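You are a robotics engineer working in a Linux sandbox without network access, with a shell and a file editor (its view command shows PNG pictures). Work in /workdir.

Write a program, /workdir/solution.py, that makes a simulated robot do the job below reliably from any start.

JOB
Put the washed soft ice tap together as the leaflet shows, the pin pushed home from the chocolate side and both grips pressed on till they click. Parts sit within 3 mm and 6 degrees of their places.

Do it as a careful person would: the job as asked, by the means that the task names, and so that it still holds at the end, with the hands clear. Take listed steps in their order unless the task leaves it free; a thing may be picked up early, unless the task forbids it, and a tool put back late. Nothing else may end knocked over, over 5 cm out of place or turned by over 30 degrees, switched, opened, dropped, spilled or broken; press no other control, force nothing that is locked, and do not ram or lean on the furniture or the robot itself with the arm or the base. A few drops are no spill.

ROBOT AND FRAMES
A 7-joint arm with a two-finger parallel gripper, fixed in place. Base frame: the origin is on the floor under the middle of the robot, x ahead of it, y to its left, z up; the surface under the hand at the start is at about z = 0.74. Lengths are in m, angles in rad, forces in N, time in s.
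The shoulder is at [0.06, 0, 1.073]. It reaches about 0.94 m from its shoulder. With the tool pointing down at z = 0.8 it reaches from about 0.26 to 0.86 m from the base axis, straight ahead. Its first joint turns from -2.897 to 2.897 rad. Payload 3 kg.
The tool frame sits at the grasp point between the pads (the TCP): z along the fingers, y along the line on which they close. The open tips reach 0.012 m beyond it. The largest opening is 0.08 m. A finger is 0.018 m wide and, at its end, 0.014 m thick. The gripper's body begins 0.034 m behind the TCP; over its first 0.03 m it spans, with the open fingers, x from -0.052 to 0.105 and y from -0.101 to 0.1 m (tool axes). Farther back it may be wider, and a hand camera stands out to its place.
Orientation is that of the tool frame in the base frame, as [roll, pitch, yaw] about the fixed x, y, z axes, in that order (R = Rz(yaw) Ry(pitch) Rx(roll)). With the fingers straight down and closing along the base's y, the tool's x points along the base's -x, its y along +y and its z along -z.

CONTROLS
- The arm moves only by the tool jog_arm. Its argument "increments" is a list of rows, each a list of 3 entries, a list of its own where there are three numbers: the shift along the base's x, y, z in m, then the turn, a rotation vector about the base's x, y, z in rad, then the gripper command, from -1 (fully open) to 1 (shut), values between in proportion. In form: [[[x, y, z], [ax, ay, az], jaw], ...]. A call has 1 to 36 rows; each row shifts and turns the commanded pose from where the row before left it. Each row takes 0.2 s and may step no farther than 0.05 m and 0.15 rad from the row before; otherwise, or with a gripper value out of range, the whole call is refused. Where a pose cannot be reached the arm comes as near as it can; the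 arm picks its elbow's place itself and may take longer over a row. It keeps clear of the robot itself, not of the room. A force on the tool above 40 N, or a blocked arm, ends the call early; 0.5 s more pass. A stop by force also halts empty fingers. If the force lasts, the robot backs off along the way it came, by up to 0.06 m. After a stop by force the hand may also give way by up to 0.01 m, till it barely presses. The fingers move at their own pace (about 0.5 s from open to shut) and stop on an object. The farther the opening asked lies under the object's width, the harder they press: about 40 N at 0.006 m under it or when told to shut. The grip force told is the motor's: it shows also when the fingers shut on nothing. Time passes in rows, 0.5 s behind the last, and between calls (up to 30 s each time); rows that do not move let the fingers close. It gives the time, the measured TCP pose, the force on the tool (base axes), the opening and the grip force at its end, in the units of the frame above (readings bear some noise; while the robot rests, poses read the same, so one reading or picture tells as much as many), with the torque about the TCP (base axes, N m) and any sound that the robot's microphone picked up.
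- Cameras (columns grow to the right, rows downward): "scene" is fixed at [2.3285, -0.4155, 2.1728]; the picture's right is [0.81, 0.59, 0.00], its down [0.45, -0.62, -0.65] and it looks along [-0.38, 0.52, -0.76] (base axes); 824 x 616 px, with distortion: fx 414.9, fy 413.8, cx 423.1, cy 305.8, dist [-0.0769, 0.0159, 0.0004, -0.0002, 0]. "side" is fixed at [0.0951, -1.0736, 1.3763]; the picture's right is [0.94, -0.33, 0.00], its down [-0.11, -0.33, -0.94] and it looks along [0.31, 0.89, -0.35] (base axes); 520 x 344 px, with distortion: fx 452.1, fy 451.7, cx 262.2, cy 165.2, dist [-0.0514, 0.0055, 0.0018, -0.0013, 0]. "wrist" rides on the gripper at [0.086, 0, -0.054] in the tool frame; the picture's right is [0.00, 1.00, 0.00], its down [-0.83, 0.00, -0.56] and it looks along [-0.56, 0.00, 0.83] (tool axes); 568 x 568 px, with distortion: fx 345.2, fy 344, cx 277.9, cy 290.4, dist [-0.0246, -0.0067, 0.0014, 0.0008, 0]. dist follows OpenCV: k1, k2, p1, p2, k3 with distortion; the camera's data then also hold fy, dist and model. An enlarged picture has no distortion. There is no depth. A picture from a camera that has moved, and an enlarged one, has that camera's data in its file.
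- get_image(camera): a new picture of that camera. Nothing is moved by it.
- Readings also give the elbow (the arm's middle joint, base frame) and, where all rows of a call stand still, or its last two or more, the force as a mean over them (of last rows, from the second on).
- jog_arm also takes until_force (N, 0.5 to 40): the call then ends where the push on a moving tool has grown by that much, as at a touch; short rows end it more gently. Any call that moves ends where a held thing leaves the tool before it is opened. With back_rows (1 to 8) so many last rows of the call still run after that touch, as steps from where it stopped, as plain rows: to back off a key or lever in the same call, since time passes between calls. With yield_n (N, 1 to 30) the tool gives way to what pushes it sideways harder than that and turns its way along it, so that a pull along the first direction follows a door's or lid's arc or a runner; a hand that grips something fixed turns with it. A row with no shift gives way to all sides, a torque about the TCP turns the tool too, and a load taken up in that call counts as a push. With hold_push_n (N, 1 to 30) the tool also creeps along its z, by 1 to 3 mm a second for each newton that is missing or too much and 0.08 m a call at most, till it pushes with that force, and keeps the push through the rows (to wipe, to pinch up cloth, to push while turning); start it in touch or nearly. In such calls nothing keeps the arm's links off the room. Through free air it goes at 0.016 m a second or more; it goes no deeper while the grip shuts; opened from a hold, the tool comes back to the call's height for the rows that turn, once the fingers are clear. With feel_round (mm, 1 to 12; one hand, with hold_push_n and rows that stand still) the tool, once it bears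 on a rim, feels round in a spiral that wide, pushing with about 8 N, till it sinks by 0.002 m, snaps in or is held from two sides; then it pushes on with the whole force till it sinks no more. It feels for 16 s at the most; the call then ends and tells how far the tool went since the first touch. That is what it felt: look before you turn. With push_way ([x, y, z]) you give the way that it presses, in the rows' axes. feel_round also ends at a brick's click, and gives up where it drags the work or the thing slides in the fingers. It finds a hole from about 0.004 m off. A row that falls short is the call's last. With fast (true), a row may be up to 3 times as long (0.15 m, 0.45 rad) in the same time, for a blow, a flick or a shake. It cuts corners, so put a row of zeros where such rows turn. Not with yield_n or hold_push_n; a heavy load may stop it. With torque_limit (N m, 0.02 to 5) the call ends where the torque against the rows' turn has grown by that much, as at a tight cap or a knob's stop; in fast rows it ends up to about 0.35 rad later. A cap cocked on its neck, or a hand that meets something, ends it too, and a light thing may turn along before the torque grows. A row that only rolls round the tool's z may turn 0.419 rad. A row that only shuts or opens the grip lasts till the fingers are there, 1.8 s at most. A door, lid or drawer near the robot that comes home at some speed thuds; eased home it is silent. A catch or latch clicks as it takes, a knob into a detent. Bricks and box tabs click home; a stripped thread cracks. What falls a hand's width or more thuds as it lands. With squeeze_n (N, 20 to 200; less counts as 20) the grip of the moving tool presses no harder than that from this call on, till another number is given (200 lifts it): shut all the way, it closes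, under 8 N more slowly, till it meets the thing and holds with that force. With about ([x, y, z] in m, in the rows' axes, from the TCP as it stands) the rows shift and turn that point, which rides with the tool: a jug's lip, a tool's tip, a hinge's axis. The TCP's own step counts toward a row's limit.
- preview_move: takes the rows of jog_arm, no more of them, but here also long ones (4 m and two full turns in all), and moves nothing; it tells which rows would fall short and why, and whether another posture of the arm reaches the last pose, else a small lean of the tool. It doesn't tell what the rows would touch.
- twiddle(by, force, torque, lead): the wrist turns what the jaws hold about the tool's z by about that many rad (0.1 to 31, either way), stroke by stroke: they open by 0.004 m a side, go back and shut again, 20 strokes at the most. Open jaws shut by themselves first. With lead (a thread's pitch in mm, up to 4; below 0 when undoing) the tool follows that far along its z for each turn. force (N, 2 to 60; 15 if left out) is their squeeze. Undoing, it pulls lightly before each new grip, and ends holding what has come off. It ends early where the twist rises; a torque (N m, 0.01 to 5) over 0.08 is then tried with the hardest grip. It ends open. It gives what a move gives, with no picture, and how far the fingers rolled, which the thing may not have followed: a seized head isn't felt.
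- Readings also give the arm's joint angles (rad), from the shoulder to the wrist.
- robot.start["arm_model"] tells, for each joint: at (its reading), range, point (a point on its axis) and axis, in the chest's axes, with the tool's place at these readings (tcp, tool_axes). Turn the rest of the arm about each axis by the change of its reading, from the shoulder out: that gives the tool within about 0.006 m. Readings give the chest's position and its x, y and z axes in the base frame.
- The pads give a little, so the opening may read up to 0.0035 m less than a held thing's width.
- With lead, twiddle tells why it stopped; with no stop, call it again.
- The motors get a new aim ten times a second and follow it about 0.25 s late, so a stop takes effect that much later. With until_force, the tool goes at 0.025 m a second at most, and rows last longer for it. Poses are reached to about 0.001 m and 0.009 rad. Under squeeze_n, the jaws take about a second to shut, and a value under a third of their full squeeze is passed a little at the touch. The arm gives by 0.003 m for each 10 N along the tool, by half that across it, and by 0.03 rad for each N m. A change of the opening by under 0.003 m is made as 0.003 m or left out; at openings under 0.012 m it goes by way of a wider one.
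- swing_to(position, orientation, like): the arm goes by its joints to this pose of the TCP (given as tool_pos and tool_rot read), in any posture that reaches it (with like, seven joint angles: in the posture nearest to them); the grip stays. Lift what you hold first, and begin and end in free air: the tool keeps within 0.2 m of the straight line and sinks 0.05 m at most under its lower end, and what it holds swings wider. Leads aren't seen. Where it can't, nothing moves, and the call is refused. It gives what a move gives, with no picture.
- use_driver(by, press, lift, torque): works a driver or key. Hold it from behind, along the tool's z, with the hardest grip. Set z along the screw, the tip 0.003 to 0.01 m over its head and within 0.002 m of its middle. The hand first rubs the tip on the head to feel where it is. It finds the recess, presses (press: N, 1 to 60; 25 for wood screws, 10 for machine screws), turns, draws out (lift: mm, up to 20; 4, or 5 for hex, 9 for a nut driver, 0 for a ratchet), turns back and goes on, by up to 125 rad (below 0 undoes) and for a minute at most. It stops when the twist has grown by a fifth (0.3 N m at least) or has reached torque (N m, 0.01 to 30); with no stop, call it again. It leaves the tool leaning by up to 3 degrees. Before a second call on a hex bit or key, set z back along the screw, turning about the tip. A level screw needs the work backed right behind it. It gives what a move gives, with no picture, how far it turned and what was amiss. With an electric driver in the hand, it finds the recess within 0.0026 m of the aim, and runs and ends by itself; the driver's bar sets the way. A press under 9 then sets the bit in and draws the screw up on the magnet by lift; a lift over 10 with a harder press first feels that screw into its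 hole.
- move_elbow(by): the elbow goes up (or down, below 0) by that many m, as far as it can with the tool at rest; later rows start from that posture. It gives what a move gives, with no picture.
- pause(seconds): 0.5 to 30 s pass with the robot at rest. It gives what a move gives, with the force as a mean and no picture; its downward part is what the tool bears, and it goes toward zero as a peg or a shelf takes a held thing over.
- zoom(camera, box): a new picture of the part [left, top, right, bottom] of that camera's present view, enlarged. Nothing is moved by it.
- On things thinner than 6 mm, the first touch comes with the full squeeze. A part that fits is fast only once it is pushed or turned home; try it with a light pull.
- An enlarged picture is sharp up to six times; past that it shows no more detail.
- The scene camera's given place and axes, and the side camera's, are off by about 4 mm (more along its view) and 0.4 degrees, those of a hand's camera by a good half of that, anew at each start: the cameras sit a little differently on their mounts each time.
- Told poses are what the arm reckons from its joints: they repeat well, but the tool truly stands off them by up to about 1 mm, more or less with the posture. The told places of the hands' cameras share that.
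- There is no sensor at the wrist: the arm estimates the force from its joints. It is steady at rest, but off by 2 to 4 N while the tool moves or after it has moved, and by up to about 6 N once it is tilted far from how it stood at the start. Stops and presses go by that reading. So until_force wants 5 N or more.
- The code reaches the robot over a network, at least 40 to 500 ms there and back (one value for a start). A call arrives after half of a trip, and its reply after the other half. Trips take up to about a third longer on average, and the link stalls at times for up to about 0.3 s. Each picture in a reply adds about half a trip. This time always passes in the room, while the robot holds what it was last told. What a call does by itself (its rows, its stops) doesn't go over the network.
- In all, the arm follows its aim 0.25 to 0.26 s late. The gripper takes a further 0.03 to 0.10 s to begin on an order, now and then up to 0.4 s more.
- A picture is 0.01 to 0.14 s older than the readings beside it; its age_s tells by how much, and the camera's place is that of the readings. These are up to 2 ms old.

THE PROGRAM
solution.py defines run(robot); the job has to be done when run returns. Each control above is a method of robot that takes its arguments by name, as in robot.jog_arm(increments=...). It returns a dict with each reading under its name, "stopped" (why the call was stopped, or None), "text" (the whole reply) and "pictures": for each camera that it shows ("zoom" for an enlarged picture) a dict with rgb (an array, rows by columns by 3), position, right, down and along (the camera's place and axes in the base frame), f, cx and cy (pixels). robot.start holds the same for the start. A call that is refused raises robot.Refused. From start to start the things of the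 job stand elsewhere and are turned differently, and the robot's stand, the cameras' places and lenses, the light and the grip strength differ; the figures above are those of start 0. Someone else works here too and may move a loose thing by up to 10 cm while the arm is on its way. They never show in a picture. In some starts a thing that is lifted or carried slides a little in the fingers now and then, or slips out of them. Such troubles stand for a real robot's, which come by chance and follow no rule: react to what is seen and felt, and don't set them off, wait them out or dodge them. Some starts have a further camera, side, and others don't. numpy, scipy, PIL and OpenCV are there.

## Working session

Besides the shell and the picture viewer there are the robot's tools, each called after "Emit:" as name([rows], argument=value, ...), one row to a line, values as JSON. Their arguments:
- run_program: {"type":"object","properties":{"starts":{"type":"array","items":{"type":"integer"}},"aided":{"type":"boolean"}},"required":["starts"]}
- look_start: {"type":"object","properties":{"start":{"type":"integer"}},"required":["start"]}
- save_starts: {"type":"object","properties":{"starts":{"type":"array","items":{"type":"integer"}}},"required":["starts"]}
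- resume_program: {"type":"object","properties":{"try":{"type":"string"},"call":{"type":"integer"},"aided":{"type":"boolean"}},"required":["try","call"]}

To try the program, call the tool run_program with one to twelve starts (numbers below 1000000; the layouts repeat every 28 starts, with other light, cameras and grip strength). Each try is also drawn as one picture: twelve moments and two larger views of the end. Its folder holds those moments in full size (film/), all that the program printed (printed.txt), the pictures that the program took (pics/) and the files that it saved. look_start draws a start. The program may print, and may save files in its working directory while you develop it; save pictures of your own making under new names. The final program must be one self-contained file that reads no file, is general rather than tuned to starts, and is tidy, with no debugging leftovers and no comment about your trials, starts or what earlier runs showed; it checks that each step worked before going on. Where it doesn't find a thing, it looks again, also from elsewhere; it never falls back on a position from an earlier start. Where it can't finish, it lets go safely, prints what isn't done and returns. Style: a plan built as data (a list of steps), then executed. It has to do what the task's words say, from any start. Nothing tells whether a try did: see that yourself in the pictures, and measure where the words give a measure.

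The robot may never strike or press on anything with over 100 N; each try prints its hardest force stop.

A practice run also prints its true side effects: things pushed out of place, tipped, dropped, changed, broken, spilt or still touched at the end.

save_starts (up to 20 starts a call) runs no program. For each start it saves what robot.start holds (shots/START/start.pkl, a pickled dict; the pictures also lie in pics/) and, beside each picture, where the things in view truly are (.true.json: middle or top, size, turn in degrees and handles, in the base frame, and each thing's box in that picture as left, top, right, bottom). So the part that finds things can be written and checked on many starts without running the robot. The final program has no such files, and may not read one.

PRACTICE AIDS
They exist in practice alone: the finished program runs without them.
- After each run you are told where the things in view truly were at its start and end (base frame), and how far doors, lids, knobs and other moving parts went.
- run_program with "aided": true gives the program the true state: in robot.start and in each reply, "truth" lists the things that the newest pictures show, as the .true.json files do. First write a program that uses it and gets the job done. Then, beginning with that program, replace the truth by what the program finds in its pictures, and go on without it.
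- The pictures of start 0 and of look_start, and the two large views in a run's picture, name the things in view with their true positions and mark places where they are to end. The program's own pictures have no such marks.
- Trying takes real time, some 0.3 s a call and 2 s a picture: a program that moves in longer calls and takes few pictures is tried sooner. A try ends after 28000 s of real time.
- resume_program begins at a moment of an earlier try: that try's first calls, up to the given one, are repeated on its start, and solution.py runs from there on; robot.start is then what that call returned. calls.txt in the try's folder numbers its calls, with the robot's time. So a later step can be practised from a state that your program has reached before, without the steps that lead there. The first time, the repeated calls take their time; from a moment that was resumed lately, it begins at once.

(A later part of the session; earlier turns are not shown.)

```bash
cd /workdir; sed -n '150,400p' summ.txt | sed -e 's/\[0.018, 0.054, 0.078\]//; s/\[0.024, 0.024, 0.078\]//; s/\[0.025, 0.025, 0.028\]//; s/\[0.129, 0.018, 0.018\]//; s/\[0.17, 0.13, 0.119\]//' | head -185 | cut -c1-100; mkdir -p v; cat > mont.py <<'E'
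import sys,cv2,numpy as np
def mont(files,out,cols,size=None,labels=None):
    ims=[cv2.imread(f) if isinstance(f,str) else f for f in files]
    if size: ims=[cv2.resize(i,size,interpolation=cv2.INTER_AREA if i.shape[1]>size[0] else cv2.INTER_CUBIC) for i in ims]
    h=max(i.shape[0] for i in ims); w=max(i.shape[1] for i in ims)
    rows=(len(ims)+cols-1)//cols
    M=np.zeros((rows*h,cols*w,3),np.uint8)
    for k,i in enumerate(ims):
        i=i.copy()
        if labels: cv2.putText(i,str(labels[k]),(5,20),0,0.6,(0,255,0),2)
        M[k//cols*h:k//cols*h+i.shape[0],k%cols*w:k%cols*w+i.shape[1]]=i
    cv2.imwrite(out,M)
if __name__=='__main__':
    mont(sys.argv[3:],sys.argv[1],int(sys.argv[2]))
E
python3 -c "
from mont import *
mont([f'shots/{s}/pics/000_wrist.png' for s in range(12)],'v/a.png',4,(480,480),list(range(12)))
"
```

```text
    chocolate lever [0.642, 0.436, 0.789]  97.0 0 [0.75, 0.828]
    draw valve [0.308, 0.839, 0.789]  -81.0 0 [0.75, 0.828]
    draw valve [0.327, 0.716, 0.789]  -53.0 0 [0.75, 0.828]
    lever grip [0.13, 0.777, 0.752]  66.0 87 [0.737, 0.767]
    lever grip [0.389, 0.685, 0.752]  -133.0 87 [0.735, 0.77]
    pivot pin [0.592, 0.379, 0.762]  -37.0 11 [0.751, 0.773]
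    soft ice tap block [0.526, 0.644, 0.8]  119.0 0 [0.74, 0.859]
    vanilla lever [0.57, 0.457, 0.789]  -93.0 0 [0.75, 0.828]
== 16 [0.4463, -0.1651, 1.0989] [-3.141, 0.0, -3.142] ['scene', 'wrist', 'side'] [0.0001, -0.0002, 1
    chocolate lever [0.607, 0.085, 0.789]  -103.0 0 [0.75, 0.828]
    draw valve [0.593, 0.464, 0.789]  -92.0 0 [0.75, 0.828]
    draw valve [0.65, 0.572, 0.789]  -72.0 0 [0.75, 0.828]
    lever board [0.578, 0.076, 0.752] [0.17, 0.15, 0.024] -81.0 0 [0.74, 0.764]
    lever grip [0.554, 0.52, 0.764]  102.0 0 [0.75, 0.778]
    lever grip [0.563, 0.568, 0.764]  2.0 0 [0.75, 0.778]
    pivot pin [0.535, 0.064, 0.762]  -81.0 11 [0.751, 0.773]
    soft ice tap block [0.699, 0.321, 0.8]  -10.0 0 [0.74, 0.859]
    vanilla lever [0.497, 0.223, 0.748]  -35.0 92 [0.737, 0.759]
== 17 [0.0853, 0.3859, 1.1247] [-3.141, 0.0, -3.141] ['scene', 'wrist', 'side'] [-0.0002, 0.0, 1.073
    chocolate lever [0.556, 0.425, 0.789]  -78.0 0 [0.75, 0.828]
    draw valve [0.083, 0.66, 0.752]  136.0 90 [0.738, 0.766]
    draw valve [0.254, 0.67, 0.789]  137.0 0 [0.75, 0.828]
    lever grip [0.106, 0.801, 0.754]  -130.0 180 [0.74, 0.768]
    lever grip [0.163, 0.589, 0.754]  169.0 180 [0.74, 0.768]
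    pivot pin [0.482, 0.368, 0.762]  -45.0 11 [0.751, 0.773]
    soft ice tap block [0.389, 0.584, 0.8]  -167.0 0 [0.74, 0.859]
    vanilla lever [0.511, 0.489, 0.789]  -91.0 0 [0.75, 0.828]
== 18 [0.4325, 0.3405, 1.1068] [3.142, 0.0, -3.14] ['scene', 'wrist', 'side'] [0.0, -0.0001, 1.073]
    chocolate lever [0.412, 0.545, 0.779]  49.0 0 [0.74, 0.818]
    draw valve [0.082, 0.728, 0.752]  -45.0 90 [0.738, 0.766]
    draw valve [0.097, 0.847, 0.752]  -135.0 90 [0.738, 0.766]
    lever board [0.511, 0.468, 0.752] [0.17, 0.15, 0.024] -52.0 0 [0.74, 0.764]
    lever grip [0.183, 0.719, 0.764]  -70.0 0 [0.75, 0.778]
    lever grip [0.201, 0.772, 0.764]  94.0 0 [0.75, 0.778]
    pivot pin [0.479, 0.436, 0.762]  -52.0 11 [0.751, 0.773]
    soft ice tap block [0.409, 0.722, 0.8]  116.0 0 [0.74, 0.859]
    vanilla lever [0.509, 0.546, 0.789]  84.0 0 [0.75, 0.828]
== 19 [0.4226, 0.0522, 1.0662] [3.142, 0.0, -3.141] ['scene', 'wrist', 'side'] [0.0001, -0.0001, 1.0
    chocolate lever [0.582, 0.11, 0.756]  85.0 79 [0.74, 0.773]
    draw valve [0.593, 0.411, 0.789]  25.0 0 [0.75, 0.828]
    draw valve [0.663, 0.407, 0.789]  -62.0 0 [0.75, 0.828]
    lever board [0.595, -0.025, 0.752] [0.17, 0.15, 0.024] -90.0 0 [0.74, 0.764]
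    lever grip [0.526, 0.439, 0.764]  160.0 0 [0.75, 0.778]
    lever grip [0.588, 0.572, 0.752]  177.0 87 [0.734, 0.77]
    pivot pin [0.551, -0.031, 0.762]  -90.0 11 [0.751, 0.773]
    soft ice tap block [0.65, 0.214, 0.8]  -166.0 0 [0.74, 0.859]
    vanilla lever [0.607, -0.088, 0.789]  -111.0 0 [0.75, 0.828]
== 20 [0.3959, 0.109, 1.0819] [3.141, 0.002, 3.142] ['scene', 'wrist', 'side'] [-0.0001, -0.0001, 1.
    chocolate lever [0.637, 0.413, 0.789]  -56.0 0 [0.75, 0.828]
    draw valve [0.246, 0.573, 0.752]  141.0 90 [0.736, 0.769]
    draw valve [0.329, 0.671, 0.789]  145.0 0 [0.75, 0.828]
    lever grip [0.222, 0.689, 0.764]  -158.0 0 [0.75, 0.778]
    lever grip [0.365, 0.723, 0.764]  -43.0 0 [0.75, 0.778]
    pivot pin [0.557, 0.362, 0.762]  -50.0 11 [0.751, 0.773]
    soft ice tap block [0.394, 0.542, 0.8]  -120.0 0 [0.74, 0.859]
    vanilla lever [0.594, 0.471, 0.789]  -49.0 0 [0.75, 0.828]
== 21 [0.3781, -0.111, 1.0339] [-3.141, 0.0, 3.141] ['scene', 'wrist', 'side'] [-0.0, 0.0002, 1.0729
    chocolate lever [0.667, -0.164, 0.789]  -130.0 0 [0.75, 0.828]
    draw valve [0.554, 0.244, 0.789]  -151.0 0 [0.75, 0.828]
    draw valve [0.602, 0.345, 0.789]  37.0 0 [0.75, 0.828]
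    lever board [0.587, -0.131, 0.752] [0.17, 0.15, 0.024] -82.0 0 [0.74, 0.764]
    lever grip [0.585, 0.294, 0.764]  87.0 0 [0.75, 0.778]
    lever grip [0.69, 0.311, 0.752]  92.0 87 [0.734, 0.77]
    pivot pin [0.544, -0.143, 0.762]  -82.0 11 [0.751, 0.773]
    soft ice tap block [0.623, 0.087, 0.8]  -16.0 0 [0.74, 0.859]
    vanilla lever [0.604, -0.113, 0.789]  4.0 0 [0.75, 0.828]
== 22 [0.5191, 0.0162, 1.0597] [3.142, 0.0, -3.14] ['scene', 'wrist', 'side'] [0.0, 0.0, 1.0728]
    chocolate lever [0.611, -0.044, 0.789]  -69.0 0 [0.75, 0.828]
    draw valve [0.623, 0.53, 0.752]  -1.0 90 [0.738, 0.766]
    draw valve [0.712, 0.441, 0.752]  -91.0 90 [0.735, 0.768]
    lever board [0.594, -0.023, 0.752] [0.17, 0.15, 0.024] -85.0 0 [0.74, 0.764]
    lever grip [0.569, 0.483, 0.764]  42.0 0 [0.75, 0.778]
    lever grip [0.662, 0.383, 0.764]  -89.0 0 [0.75, 0.778]
    pivot pin [0.551, -0.032, 0.762]  -85.0 11 [0.751, 0.773]
    soft ice tap block [0.607, 0.193, 0.8]  -63.0 0 [0.74, 0.859]
    vanilla lever [0.612, 0.045, 0.789]  -47.0 0 [0.75, 0.828]
== 23 [0.3613, 0.3093, 1.0728] [3.142, 0.0, -3.14] ['scene', 'wrist', 'side'] [0.0002, 0.0, 1.0729]
    chocolate lever [0.509, 0.479, 0.789]  43.0 0 [0.75, 0.828]
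    draw valve [0.151, 0.693, 0.789]  31.0 0 [0.75, 0.828]
    draw valve [0.26, 0.727, 0.789]  -95.0 0 [0.75, 0.828]
    lever board [0.509, 0.403, 0.752] [0.17, 0.15, 0.024] -45.0 0 [0.74, 0.764]
    lever grip [0.168, 0.643, 0.764]  119.0 0 [0.75, 0.778]
    lever grip [0.21, 0.804, 0.764]  -17.0 0 [0.75, 0.778]
    pivot pin [0.481, 0.368, 0.762]  -45.0 11 [0.751, 0.773]
    soft ice tap block [0.415, 0.597, 0.8]  154.0 0 [0.74, 0.859]
    vanilla lever [0.492, 0.436, 0.789]  70.0 0 [0.75, 0.828]
== 24 [0.111, 0.4766, 1.0822] [3.14, 0.0, -3.142] ['scene', 'wrist', 'side'] [-0.0001, 0.0, 1.0731]
    chocolate lever [0.414, 0.597, 0.779]  -59.0 0 [0.74, 0.818]
    draw valve [-0.018, 0.737, 0.752]  -44.0 90 [0.738, 0.766]
    draw valve [0.194, 0.821, 0.789]  14.0 0 [0.75, 0.828]
    lever grip [0.124, 0.692, 0.764]  30.0 0 [0.75, 0.778]
    lever grip [0.168, 0.73, 0.764]  -134.0 0 [0.75, 0.778]
    pivot pin [0.423, 0.428, 0.762]  -44.0 11 [0.751, 0.773]
    soft ice tap block [0.281, 0.66, 0.8]  -175.0 0 [0.74, 0.859]
    vanilla lever [0.493, 0.519, 0.789]  -145.0 0 [0.75, 0.828]
== 25 [0.38, 0.3016, 1.0362] [3.142, 0.0, 3.141] ['scene', 'wrist', 'side'] [-0.0, -0.0, 1.073]
    chocolate lever [0.552, 0.513, 0.789]  163.0 0 [0.75, 0.828]
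    draw valve [0.123, 0.687, 0.752]  136.0 90 [0.738, 0.766]
    draw valve [0.197, 0.79, 0.789]  -26.0 0 [0.75, 0.828]
    lever board [0.514, 0.469, 0.752] [0.17, 0.15, 0.024] -38.0 0 [0.74, 0.764]
    lever grip [0.122, 0.77, 0.764]  23.0 0 [0.75, 0.778]
    lever grip [0.163, 0.834, 0.764]  175.0 0 [0.75, 0.778]
    pivot pin [0.491, 0.43, 0.762]  -38.0 11 [0.751, 0.773]
    soft ice tap block [0.321, 0.613, 0.8]  -159.0 0 [0.74, 0.859]
    vanilla lever [0.488, 0.494, 0.789]  60.0 0 [0.75, 0.828]
== 26 [0.4244, -0.2342, 1.0878] [3.142, 0.0, 3.141] ['scene', 'wrist', 'side'] [-0.0001, 0.0, 1.073]
    chocolate lever [0.668, -0.097, 0.789]  -2.0 0 [0.75, 0.828]
    draw valve [0.63, 0.482, 0.752]  2.0 90 [0.735, 0.768]
    draw valve [0.712, 0.396, 0.752]  92.0 90 [0.735, 0.768]
    lever board [0.595, -0.075, 0.752] [0.17, 0.15, 0.024] -90.0 0 [0.74, 0.764]
    lever grip [0.47, 0.23, 0.752]  -53.0 87 [0.736, 0.767]
    lever grip [0.552, 0.415, 0.764]  -137.0 0 [0.75, 0.778]
    pivot pin [0.551, -0.081, 0.762]  -90.0 11 [0.751, 0.773]
    soft ice tap block [0.658, 0.144, 0.8]  58.0 0 [0.74, 0.859]
    vanilla lever [0.626, -0.009, 0.789]  162.0 0 [0.75, 0.828]
== 27 [0.3844, 0.1676, 1.0675] [3.141, 0.0, 3.141] ['scene', 'wrist', 'side'] [0.0001, 0.0001, 1.073
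    chocolate lever [0.575, 0.218, 0.748]  139.0 92 [0.737, 0.759]
    draw valve [0.64, 0.526, 0.789]  -55.0 0 [0.75, 0.828]
    draw valve [0.707, 0.55, 0.752]  -96.0 90 [0.739, 0.765]
    lever board [0.589, 0.078, 0.752] [0.17, 0.15, 0.024] -91.0 0 [0.74, 0.764]
    lever grip [0.496, 0.529, 0.752]  91.0 87 [0.736, 0.767]
    lever grip [0.559, 0.492, 0.764]  -86.0 0 [0.75, 0.778]
    pivot pin [0.545, 0.073, 0.762]  -91.0 11 [0.751, 0.773]
    soft ice tap block [0.619, 0.324, 0.8]  -68.0 0 [0.74, 0.859]
    vanilla lever [0.659, 0.027, 0.789]  -13.0 0 [0.75, 0.828]
== 28 [0.4491, 0.0942, 1.0978] [-3.142, 0.0, 3.142] ['scene', 'wrist', 'side'] [-0.0001, 0.0, 1.073]
    chocolate lever [0.639, -0.101, 0.789]  63.0 0 [0.75, 0.828]
    draw valve [0.656, 0.357, 0.789]  0.0 0 [0.75, 0.828]
    draw valve [0.664, 0.4, 0.789]  -123.0 0 [0.75, 0.828]
    lever board [0.595, -0.075, 0.752] [0.17, 0.15, 0.024] -90.0 0 [0.74, 0.764]
    lever grip [0.47, 0.372, 0.754]  79.0 180 [0.74, 0.768]
    lever grip [0.601, 0.272, 0.752]  166.0 87 [0.737, 0.767]
    pivot pin [0.551, -0.081, 0.762]  -90.0 11 [0.751, 0.773]
    soft ice tap block [0.642, 0.143, 0.8]  -161.0 0 [0.74, 0.859]
    vanilla lever [0.667, -0.011, 0.789]  -145.0 0 [0.75, 0.828]
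== 29 [-0.0579, 0.4441, 1.0353] [3.142, 0.0, -3.141] ['scene', 'wrist', 'side'] [-0.0, 0.0001, 1.073
    chocolate lever [0.575, 0.434, 0.789]  -139.0 0 [0.75, 0.828]
    draw valve [0.072, 0.759, 0.752]  -136.0 90 [0.738, 0.766]
    draw valve [0.309, 0.764, 0.752]  -45.0 90 [0.735, 0.768]
    lever grip [0.146, 0.694, 0.764]  -110.0 0 [0.75, 0.778]
    lever grip [0.197, 0.643, 0.764]  -98.0 0 [0.75, 0.778]
    pivot pin [0.473, 0.377, 0.762]  -55.0 11 [0.751, 0.773]
    soft ice tap block [0.365, 0.643, 0.8]  54.0 0 [0.74, 0.859]
    vanilla lever [0.505, 0.454, 0.789]  -55.0 0 [0.75, 0.828]
== 30 [0.3979, 0.1, 1.0762] [-3.14, 0.0, -3.14] ['scene', 'wrist', 'side'] [-0.0, 0.0, 1.073]
    chocolate lever [0.627, 0.455, 0.789]  67.0 0 [0.75, 0.828]
    draw valve [0.148, 0.822, 0.752]  39.0 90 [0.737, 0.767]
    draw valve [0.246, 0.734, 0.789]  38.0 0 [0.75, 0.828]
    lever grip [0.114, 0.739, 0.752]  -43.0 87 [0.737, 0.767]
    lever grip [0.178, 0.694, 0.764]  127.0 0 [0.75, 0.778]
    pivot pin [0.517, 0.403, 0.762]  -45.0 11 [0.751, 0.773]
    soft ice tap block [0.438, 0.626, 0.8]  27.0 0 [0.74, 0.859]
    vanilla lever [0.483, 0.561, 0.759]  133.0 75 [0.74, 0.778]
== 31 [0.3779, -0.022, 1.0642] [3.141, 0.0, -3.141] ['scene', 'wrist', 'side'] [-0.0001, 0.0002, 1.0
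    chocolate lever [0.562, -0.098, 0.789]  -97.0 0 [0.75, 0.828]
    draw valve [0.515, 0.485, 0.752]  0.0 90 [0.738, 0.766]
    draw valve [0.6, 0.292, 0.789]  -15.0 0 [0.75, 0.828]
    lever board [0.54, -0.065, 0.752] [0.17, 0.15, 0.024] -97.0 0 [0.74, 0.764]
    lever grip [0.391, 0.424, 0.752]  89.0 87 [0.735, 0.769]
    lever grip [0.508, 0.381, 0.764]  -91.0 0 [0.75, 0.778]
    pivot pin [0.495, -0.065, 0.762]  -97.0 11 [0.751, 0.773]
    soft ice tap block [0.573, 0.156, 0.8]  62.0 0 [0.74, 0.859]
    vanilla lever [0.556, -0.034, 0.789]  53.0 0 [0.75, 0.828]
== 32 [0.3643, 0.4252, 1.0404] [3.141, 0.0, 3.142] ['scene', 'wrist', 'side'] [-0.0, 0.0, 1.0729]
    chocolate lever [0.608, -0.093, 0.789]  172.0 0 [0.75, 0.828]
    draw valve [0.548, 0.389, 0.789]  36.0 0 [0.75, 0.828]
    draw valve [0.65, 0.445, 0.789]  -144.0 0 [0.75, 0.828]
    lever grip [0.57, 0.332, 0.764]  156.0 0 [0.75, 0.778]
    lever grip [0.746, 0.319, 0.752]  -107.0 88 [0.734, 0.77]
    pivot pin [0.535, -0.082, 0.762]  -94.0 11 [0.751, 0.773]
    soft ice tap block [0.64, 0.169, 0.8]  -76.0 0 [0.74, 0.859]
    valve board [0.591, 0.389, 0.751] [0.15, 0.15, 0.022] -86.0 0 [0.74, 0.762]
    vanilla lever [0.657, 0.058, 0.748]  -130.0 92 [0.737, 0.759]
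== 33 [0.3864, 0.138, 1.109] [3.141, 0.0, 3.141] ['scene', 'wrist', 'side'] [-0.0001, 0.0002, 1.0729
    chocolate lever [0.515, 0.397, 0.789]  -172.0 0 [0.75, 0.828]
    draw valve [0.173, 0.722, 0.789]  27.0 0 [0.75, 0.828]
    draw valve [0.295, 0.561, 0.752]  45.0 90 [0.738, 0.766]
    lever grip [0.178, 0.656, 0.764]  -157.0 0 [0.75, 0.778]
    lever grip [0.235, 0.677, 0.764]  -116.0 0 [0.75, 0.778]
    pivot pin [0.51, 0.329, 0.762]  -49.0 11 [0.751, 0.773]
    soft ice tap block [0.438, 0.616, 0.8]  -151.0 0 [0.74, 0.859]
    vanilla lever [0.57, 0.43, 0.789]  -3.0 0 [0.75, 0.828]
== 34 [0.3388, 0.4456, 1.0458] [3.142, 0.0, 3.142] ['scene', 'wrist', 'side'] [0.0001, -0.0, 1.0731]
    chocolate lever [0.595, 0.443, 0.789]  -144.0 0 [0.75, 0.828]
    draw valve [0.196, 0.618, 0.752]  138.0 90 [0.738, 0.766]
```

View /workdir/v/a.png

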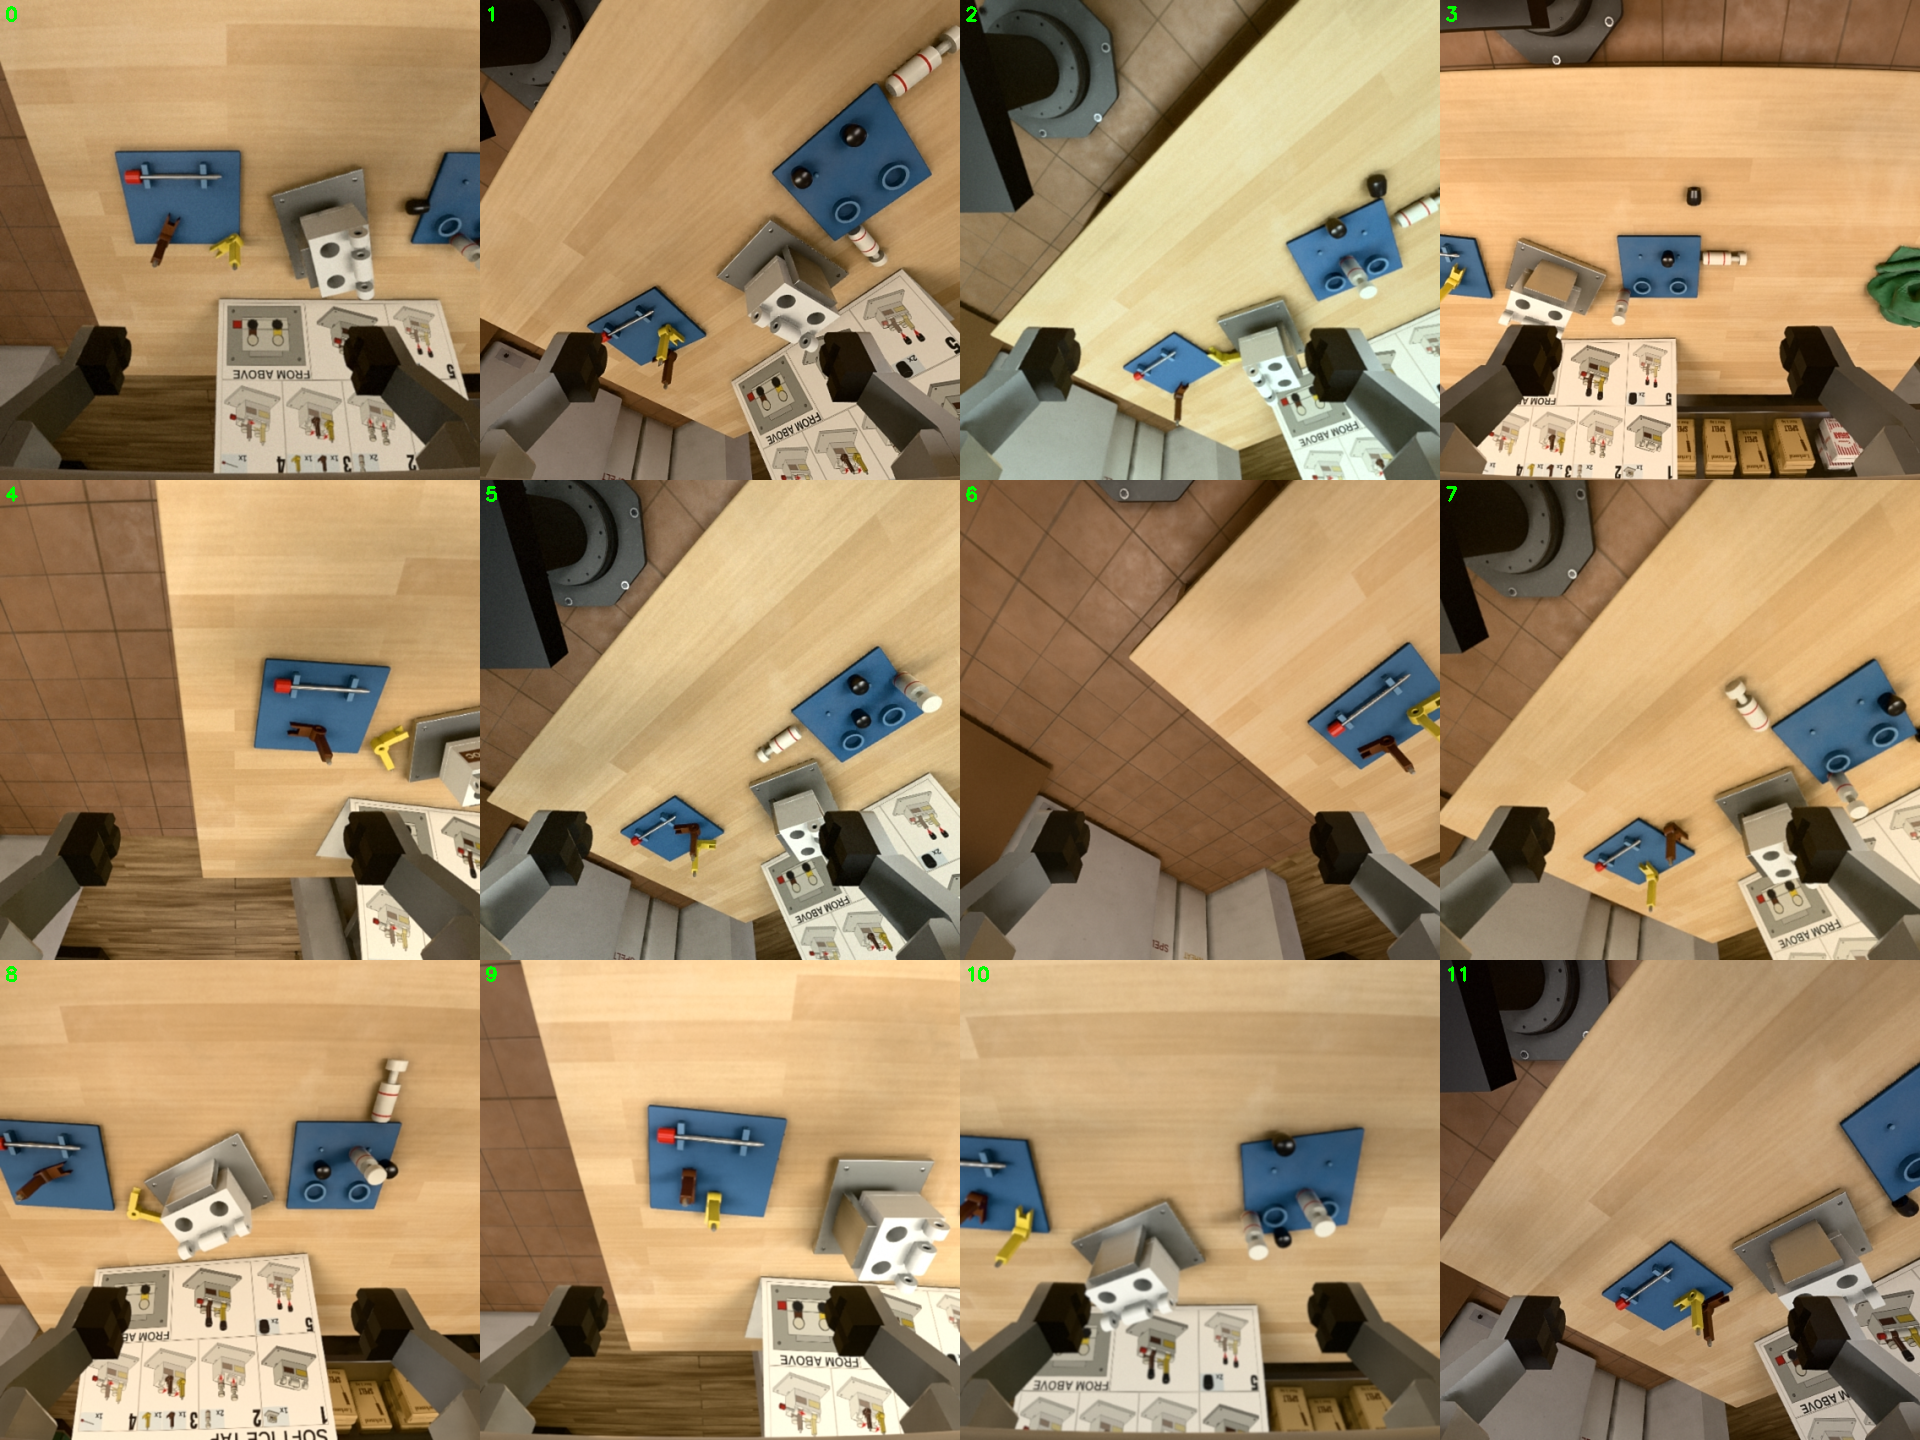

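```bash
cd /workdir; cat > base.py <<'E'
import numpy as np, cv2, pickle, time
from scipy.spatial.transform import Rotation as Rot
def rpy(r): return Rot.from_euler('xyz', r).as_matrix()
def rv(v): return Rot.from_rotvec(v).as_matrix()
def Rz(a): return rv([0,0,a])
DOWN=np.array([[-1.,0,0],[0,1,0],[0,0,-1]])
class Arm:
    def __init__(s,robot):
        s.r=robot; s.last=robot.start; s.jaw=-1
        s.p=np.array(s.last['tool_pos']); s.R=rpy(s.last['tool_rot'])
    def upd(s,o):
        s.last=o; s.p=np.array(o['tool_pos']); s.R=rpy(o['tool_rot']); return o
    def rows(s,p,R,step=0.045,ang=0.14):
        d=np.array(p)-s.p; w=Rot.from_matrix(R@s.R.T).as_rotvec()
        n=int(max(1,np.ceil(np.linalg.norm(d)/step),np.ceil(np.linalg.norm(w)/ang)))
        return [[list(map(float,d/n)),list(map(float,w/n)),s.jaw] for _ in range(n)]
    def go(s,p,R=None,step=0.045,ang=0.14,**k):
        R=s.R if R is None else R
        rows=s.rows(p,R,step,ang)
        while rows:
            o=s.upd(s.r.jog_arm(increments=rows[:36],**k)); rows=rows[36:]
            if o['stopped']: print('STOP',o['text']); break
        return o
    def look(s,target,dist,yaw,tilt):
        """camera looks at target; yaw: heading of view; tilt: angle of view from vertical"""
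        R=Rz(yaw)@rv([0,-(tilt-np.radians(34.1)),0])@DOWN
        al=R@np.array([-0.561,0,0.8275]); c=np.array(target)-al*dist
        return s.go(c-R@np.array([0.086,0,-0.054]),R)
E
cat base.py > solution.py; cat >> solution.py <<'E'
def run(robot):
    a=Arm(robot); out=[]
    o=a.look([0.80,0.15,0.87],0.42,0,np.radians(62)); print(o['text'], list(o['pictures']))
    o=robot.get_image(camera='wrist'); print(o['text'])
    for b in ([100,100,300,300],[268,100,468,300],[100,268,300,468],[268,268,468,468]):
        o=robot.zoom(camera='wrist',box=b)
    print(o['text']); print({k:(v if k!='rgb' else v.shape) for k,v in o['pictures']['zoom'].items()})
E
```

```text
(no output)
```

Emit:
run_program(starts=[0])

```text
start 0: the program ran to its end; ended at 2 s after 6 calls; force stops 0; side effects: none; picture: runs/003_start0/film.png
truly, at the start (base frame, m): soft ice tap block middle [0.642, 0.143, 0.8], turned -161.0 degrees; draw valve middle [0.664, 0.4, 0.789], turned -123.0 degrees; vanilla lever middle [0.667, -0.011, 0.789], turned -145.0 degrees; draw valve middle [0.656, 0.357, 0.789], turned 0.0 degrees; chocolate lever middle [0.639, -0.101, 0.789], turned 63.0 degrees; pivot pin middle [0.551, -0.081, 0.762], turned -90.0 degrees; lever grip middle [0.47, 0.372, 0.754], turned 79.0 degrees; lever grip middle [0.601, 0.272, 0.752], turned 166.0 degrees; lever board middle [0.595, -0.075, 0.752], turned -90.0 degrees
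truly, at the end (base frame, m): soft ice tap block middle [0.642, 0.143, 0.8], turned -161.0 degrees; draw valve middle [0.664, 0.4, 0.789], turned -123.0 degrees; vanilla lever middle [0.667, -0.011, 0.789], turned -145.0 degrees; draw valve middle [0.656, 0.357, 0.789], turned 0.0 degrees; chocolate lever middle [0.639, -0.101, 0.789], turned 63.0 degrees; pivot pin middle [0.551, -0.081, 0.762], turned -90.0 degrees; lever grip middle [0.47, 0.372, 0.754], turned 79.0 degrees; lever grip middle [0.601, 0.272, 0.752], turned 166.0 degrees; valve board middle [0.595, 0.365, 0.751], turned -90.0 degrees; lever board middle [0.595, -0.075, 0.752], turned -90.0 degrees; soft ice tap leaflet middle [0.896, 0.181, 0.873], turned -91.0 degrees
time_s: 1.4
tool_pos: [0.5305, 0.1499, 1.0593]
tool_rot: [3.141, 0.482, 3.136]
force: [-0.9, 0.7, -3.0]
torque: [-0.15, -0.44, 0.09]
grip_width: 0.0801
grasp_force: 0.1
joint angles: [0.009, -0.326, 0.318, 2.606, -0.145, 0.394, 0.461]
elbow: [0.0331, 0.0249, 1.3969]
joints allow a turn about the tool's z of: [2.443, -4.712]
chest position: [-0.0001, 0.0001, 1.073]
chest axes: [[1.0, 0.0, 0.0], [0.0, 1.0, 0.0], [0.0, 0.0, 1.0]] []
taken
2.79 times; it has an f, cx and cy of its own
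{'position': array([0.4284, 0.1495, 1.0682]), 'right': array([0.0043, 1.    , 0.0042]), 'down': array([ 0.472 , -0.0057,  0.8816]), 'along': array([ 0.8816, -0.0019, -0.472 ]), 'f': 964.2, 'cx': 28.9, 'cy': 63.6, 'age_s': 0.046, 'rgb': (568, 568, 3)}
```

```bash
cd /workdir; ls -R runs/003_start0; cat runs/003_start0/calls.txt; python3 mont.py v/a.png 3 runs/003_start0/pics/00[1-9]*.png
```

```text
runs/003_start0:
calls.txt
film
film.png
pics
printed.txt
solution.py

runs/003_start0/film:
00_0s.png
01_0s.png
02_0s.png
03_0s.png
04_0s.png
05_0s.png
06_2s.png
07_2s.png
08_2s.png
09_2s.png
10_2s.png
11_2s.png

runs/003_start0/pics:
000_scene.json
000_scene.png
000_side.json
000_side.png
000_wrist.json
000_wrist.png
002_wrist.json
002_wrist.png
003_zoom.json
003_zoom.png
004_zoom.json
004_zoom.png
005_zoom.json
005_zoom.png
006_zoom.json
006_zoom.png
1 1.4 s jog_arm
2 1.5 s get_image
3 1.7 s zoom
4 1.9 s zoom
5 2.1 s zoom
6 2.4 s zoom
```

View /workdir/v/a.png

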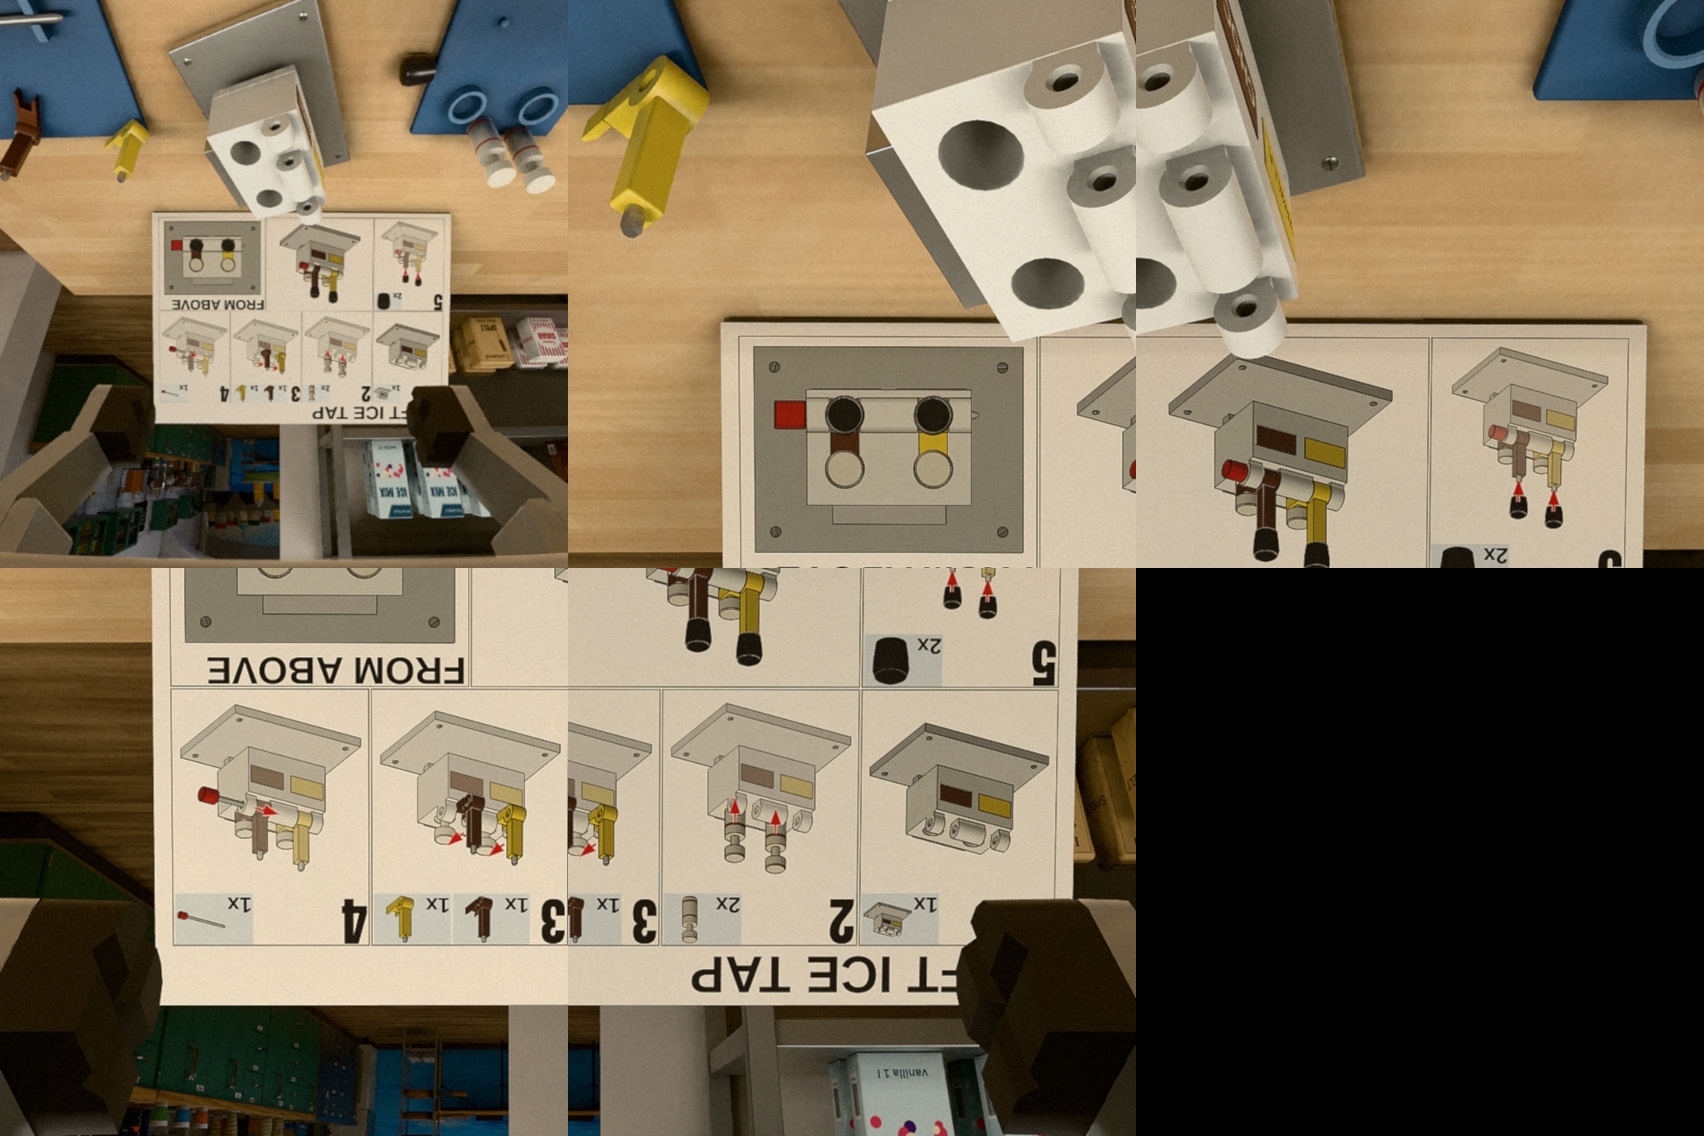

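```bash
cd /workdir; cat >> base.py <<'E'
def proj(pic,P):
    d=np.atleast_2d(P)-pic['position']; z=d@pic['along']
    return np.stack([pic['cx']+pic['f']*(d@pic['right'])/z, pic['cy']+pic.get('fy',pic['f'])*(d@pic['down'])/z],-1)
def zoom_at(a,target,half):
    """enlarged picture round a point; half: half the width seen, in m"""
    c=a.p+a.R@np.array([0.086,0,-0.054])
    pic=dict(position=c,right=a.R@np.array([0,1.,0]),down=a.R@np.array([-0.8275,0,-0.5614]),along=a.R@np.array([-0.5614,0,0.8275]),f=345.,cx=280,cy=287)
    u,v=proj(pic,target)[0]; h=345*half/((np.array(target)-c)@pic['along'])
    return a.r.zoom(camera='wrist',box=[int(u-h),int(v-h),int(u+h),int(v+h)])
E
cat base.py > solution.py; cat >> solution.py <<'E'
def run(robot):
    a=Arm(robot); out=[]
    o=a.look([0.87,0.18,0.88],0.25,0,np.radians(62)); print(o['text'])
    o=robot.get_image(camera='wrist')
    for b in ([60,100,300,340],[268,100,508,340],[60,240,260,440],[180,240,380,440]):
        o=robot.zoom(camera='wrist',box=b)
    a.go([0.55,0.14,1.12],DOWN)
    B=np.array([0.642,0.143,0.83])
    for yaw,tilt,d in [(0,0,0.26),(19,50,0.24),(-71,55,0.24),(-71,25,0.24),(109,55,0.24),(60,45,0.24)]:
        a.go(a.p*[1,1,0]+[0,0,1.08])
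        o=a.look(B,d,np.radians(yaw),np.radians(tilt)); print(o['tool_pos'],o['tool_rot'],o['joint angles'])
        robot.pause(seconds=0.5)
        zoom_at(a,B,0.075)
E
```

```text
(no output)
```

Emit:
run_program(starts=[0])

```text
start 0: the program ran to its end; ended at 35 s after 31 calls; force stops 0; side effects: none; picture: runs/004_start0/film.png
truly, at the start (base frame, m): soft ice tap block middle [0.642, 0.143, 0.8], turned -161.0 degrees; draw valve middle [0.664, 0.4, 0.789], turned -123.0 degrees; vanilla lever middle [0.667, -0.011, 0.789], turned -145.0 degrees; draw valve middle [0.656, 0.357, 0.789], turned 0.0 degrees; chocolate lever middle [0.639, -0.101, 0.789], turned 63.0 degrees; pivot pin middle [0.551, -0.081, 0.762], turned -90.0 degrees; lever grip middle [0.47, 0.372, 0.754], turned 79.0 degrees; lever grip middle [0.601, 0.272, 0.752], turned 166.0 degrees; lever board middle [0.595, -0.075, 0.752], turned -90.0 degrees
truly, at the end (base frame, m): soft ice tap block middle [0.642, 0.143, 0.8], turned -161.0 degrees; draw valve middle [0.664, 0.4, 0.789], turned -123.0 degrees; vanilla lever middle [0.667, -0.011, 0.789], turned -145.0 degrees; draw valve middle [0.656, 0.357, 0.789], turned 0.0 degrees; chocolate lever middle [0.639, -0.101, 0.789], turned 63.0 degrees; pivot pin middle [0.551, -0.081, 0.762], turned -90.0 degrees; lever grip middle [0.47, 0.372, 0.754], turned 79.0 degrees; lever grip middle [0.601, 0.272, 0.752], turned 166.0 degrees; soft ice tap leaflet middle [0.896, 0.181, 0.873], turned -91.0 degrees; lever board middle [0.595, -0.075, 0.752], turned -90.0 degrees; valve board middle [0.595, 0.365, 0.751], turned -90.0 degrees
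time_s: 2.2
tool_pos: [0.751, 0.1801, 0.9899]
tool_rot: [-3.14, 0.485, -3.142]
force: [-1.3, 0.1, -1.8]
torque: [-0.05, -0.27, 0.16]
grip_width: 0.0801
grasp_force: 0.1
joint angles: [0.204, 0.412, 0.052, 1.88, -0.358, 0.401, 0.546]
elbow: [0.2571, 0.0449, 1.3299]
joints allow a turn about the tool's z of: [2.443, -4.538]
chest position: [-0.0001, 0.0, 1.073]
chest axes: [[1.0, 0.0001, 0.0], [-0.0001, 1.0, 0.0001], [0.0, -0.0001, 1.0]]
[0.6822, 0.1425, 0.997] [3.14, -0.599, -3.136] [0.115, 0.82, 0.126, 0.997, 0.037, 1.915, 0.227]
[0.5603, 0.1151, 0.9555] [3.14, 0.279, -2.81] [0.066, -0.016, 0.161, 2.52, 0.094, 0.361, -0.185]
[0.6112, 0.2349, 0.9479] [-3.138, 0.365, 1.899] [0.232, 0.347, 0.278, 1.944, -0.545, 1.005, 2.072]
[0.6338, 0.1667, 0.9809] [3.138, -0.155, 1.9] [-0.014, 0.258, 0.274, 1.986, 0.108, 0.918, 1.428]
[0.6519, 0.1147, 1.0212] [-2.885, 0.054, 0.53] [1.121, 1.527, -1.904, 1.682, 1.566, 2.149, 2.068]
[0.651, 0.1164, 1.0492] [-2.885, 0.054, 0.54] [1.112, 1.468, -1.918, 1.642, 1.513, 2.159, 2.073]
```

```bash
cd /workdir; ls runs/004_start0/pics/*.png; python3 -c "
from mont import *
import glob
f=sorted(glob.glob('runs/004_start0/pics/*zoom.png'))
mont([cv2.imread(x)[::-1,::-1] for x in f[:8]],'v/a.png',4)
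"
```

```text
runs/004_start0/pics/000_scene.png
runs/004_start0/pics/000_side.png
runs/004_start0/pics/000_wrist.png
runs/004_start0/pics/002_wrist.png
runs/004_start0/pics/003_zoom.png
runs/004_start0/pics/004_zoom.png
runs/004_start0/pics/005_zoom.png
runs/004_start0/pics/006_zoom.png
runs/004_start0/pics/012_zoom.png
runs/004_start0/pics/017_zoom.png
runs/004_start0/pics/022_zoom.png
runs/004_start0/pics/027_zoom.png
runs/004_start0/pics/032_zoom.png
runs/004_start0/pics/037_zoom.png
```

View /workdir/v/a.png

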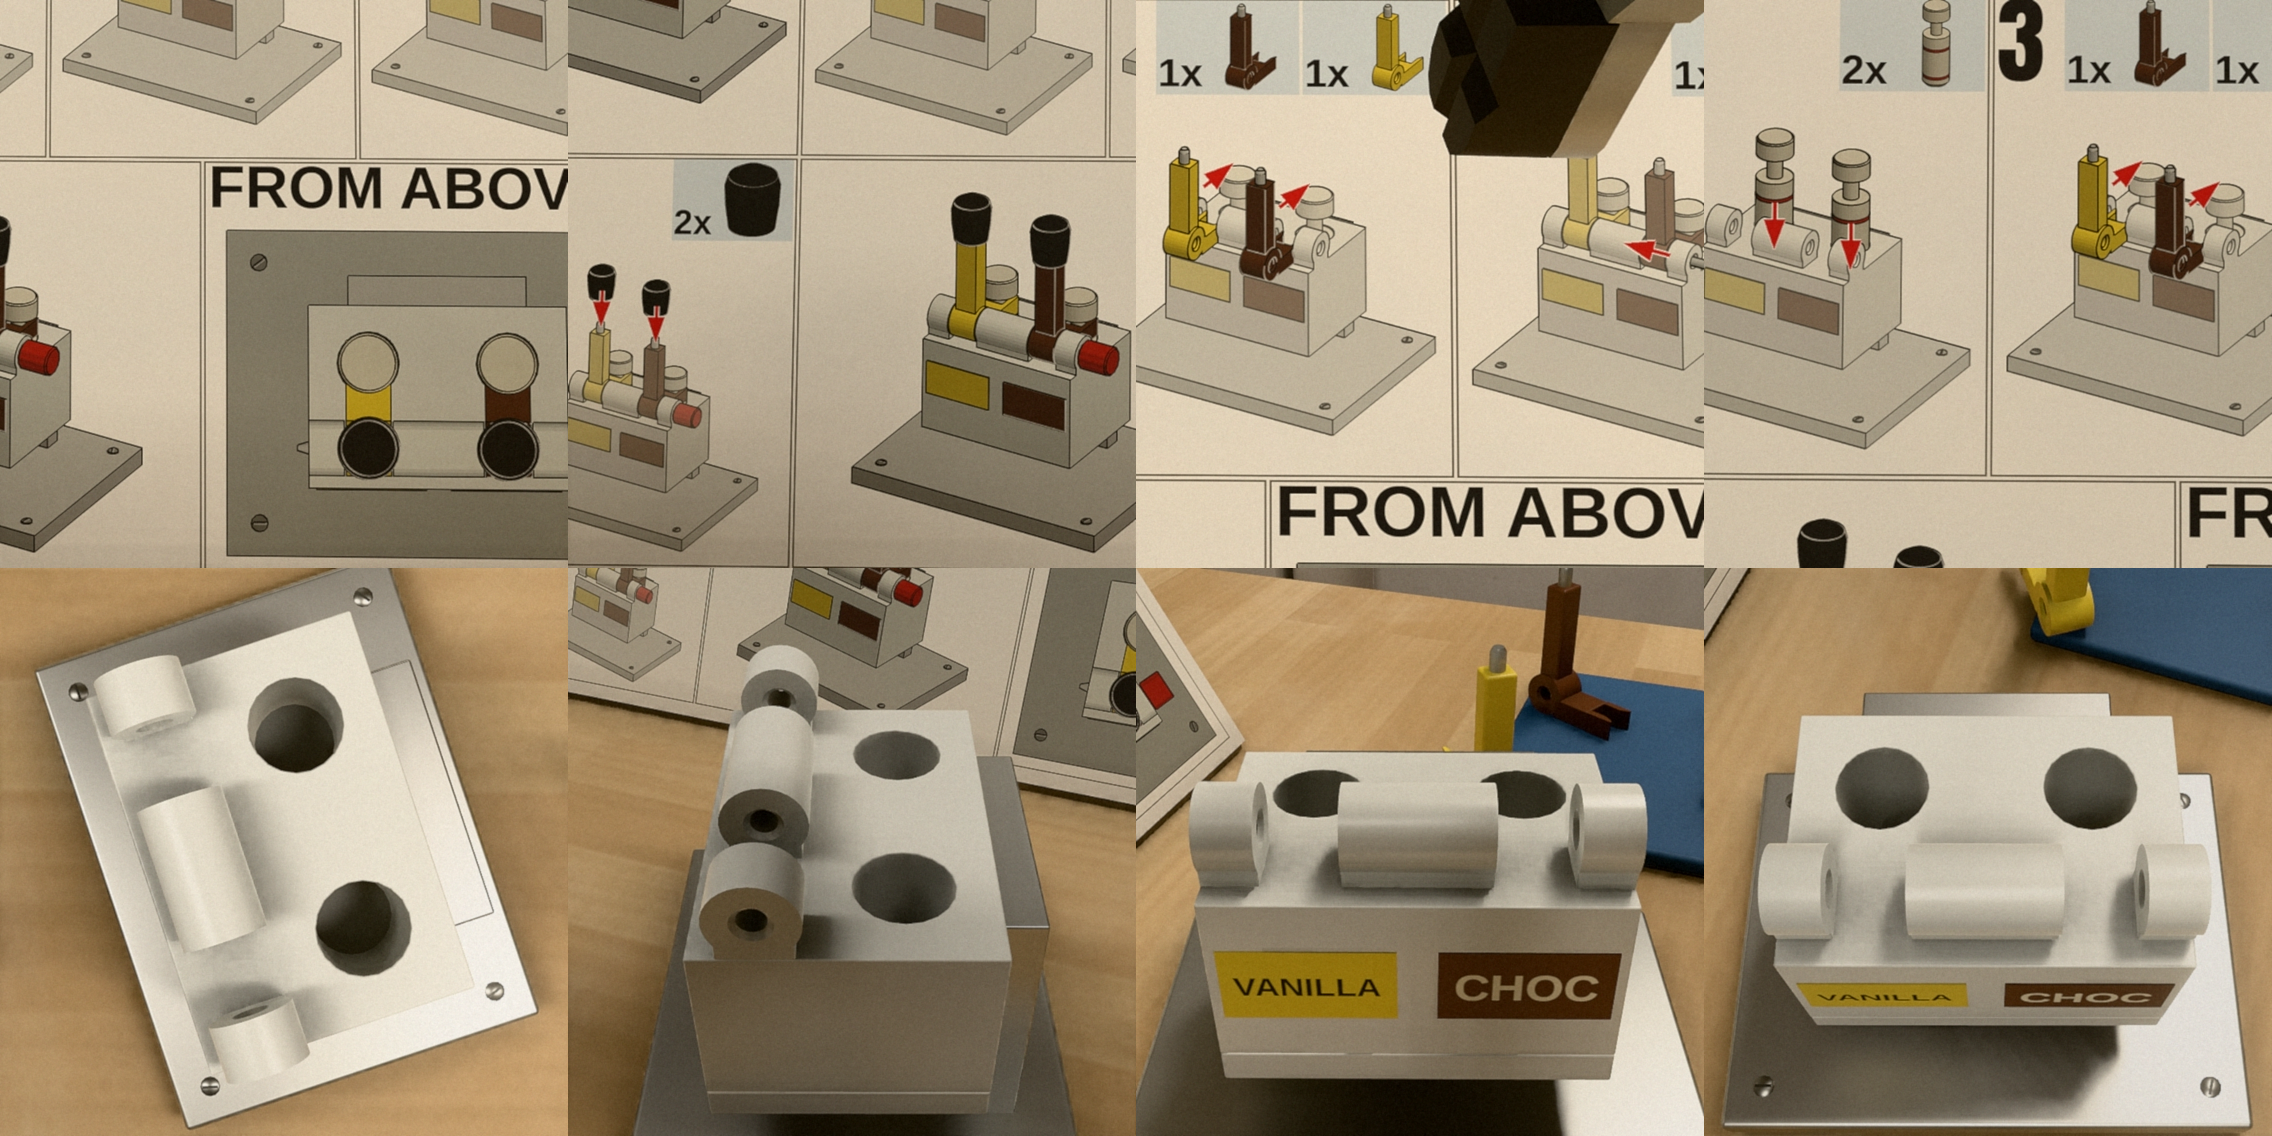

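```bash
cd /workdir; cat base.py > solution.py; cat >> solution.py <<'E'
def run(robot):
    a=Arm(robot)
    side=robot.start['pictures']['side']
    P=np.array([0.35,-0.35,1.12])
    v=P-side['position']; h=np.arctan2(v[1],v[0])
    for yaw,jaw in [(h-np.pi,-1),(h-np.pi/2,-1),(h-np.pi/2-0.8,1),(h,0.4)]:
        a.jaw=jaw
        o=a.go(P,Rz(yaw)@DOWN); robot.pause(seconds=1); print(o['tool_pos'],o['tool_rot'],o['joint angles'])
        u,w=proj(side,P+[0,0,0.07])[0]
        robot.zoom(camera='side',box=[int(u-105),int(w-70),int(u+105),int(w+70)])
        robot.get_image(camera='wrist')
E
```

```text
(no output)
```

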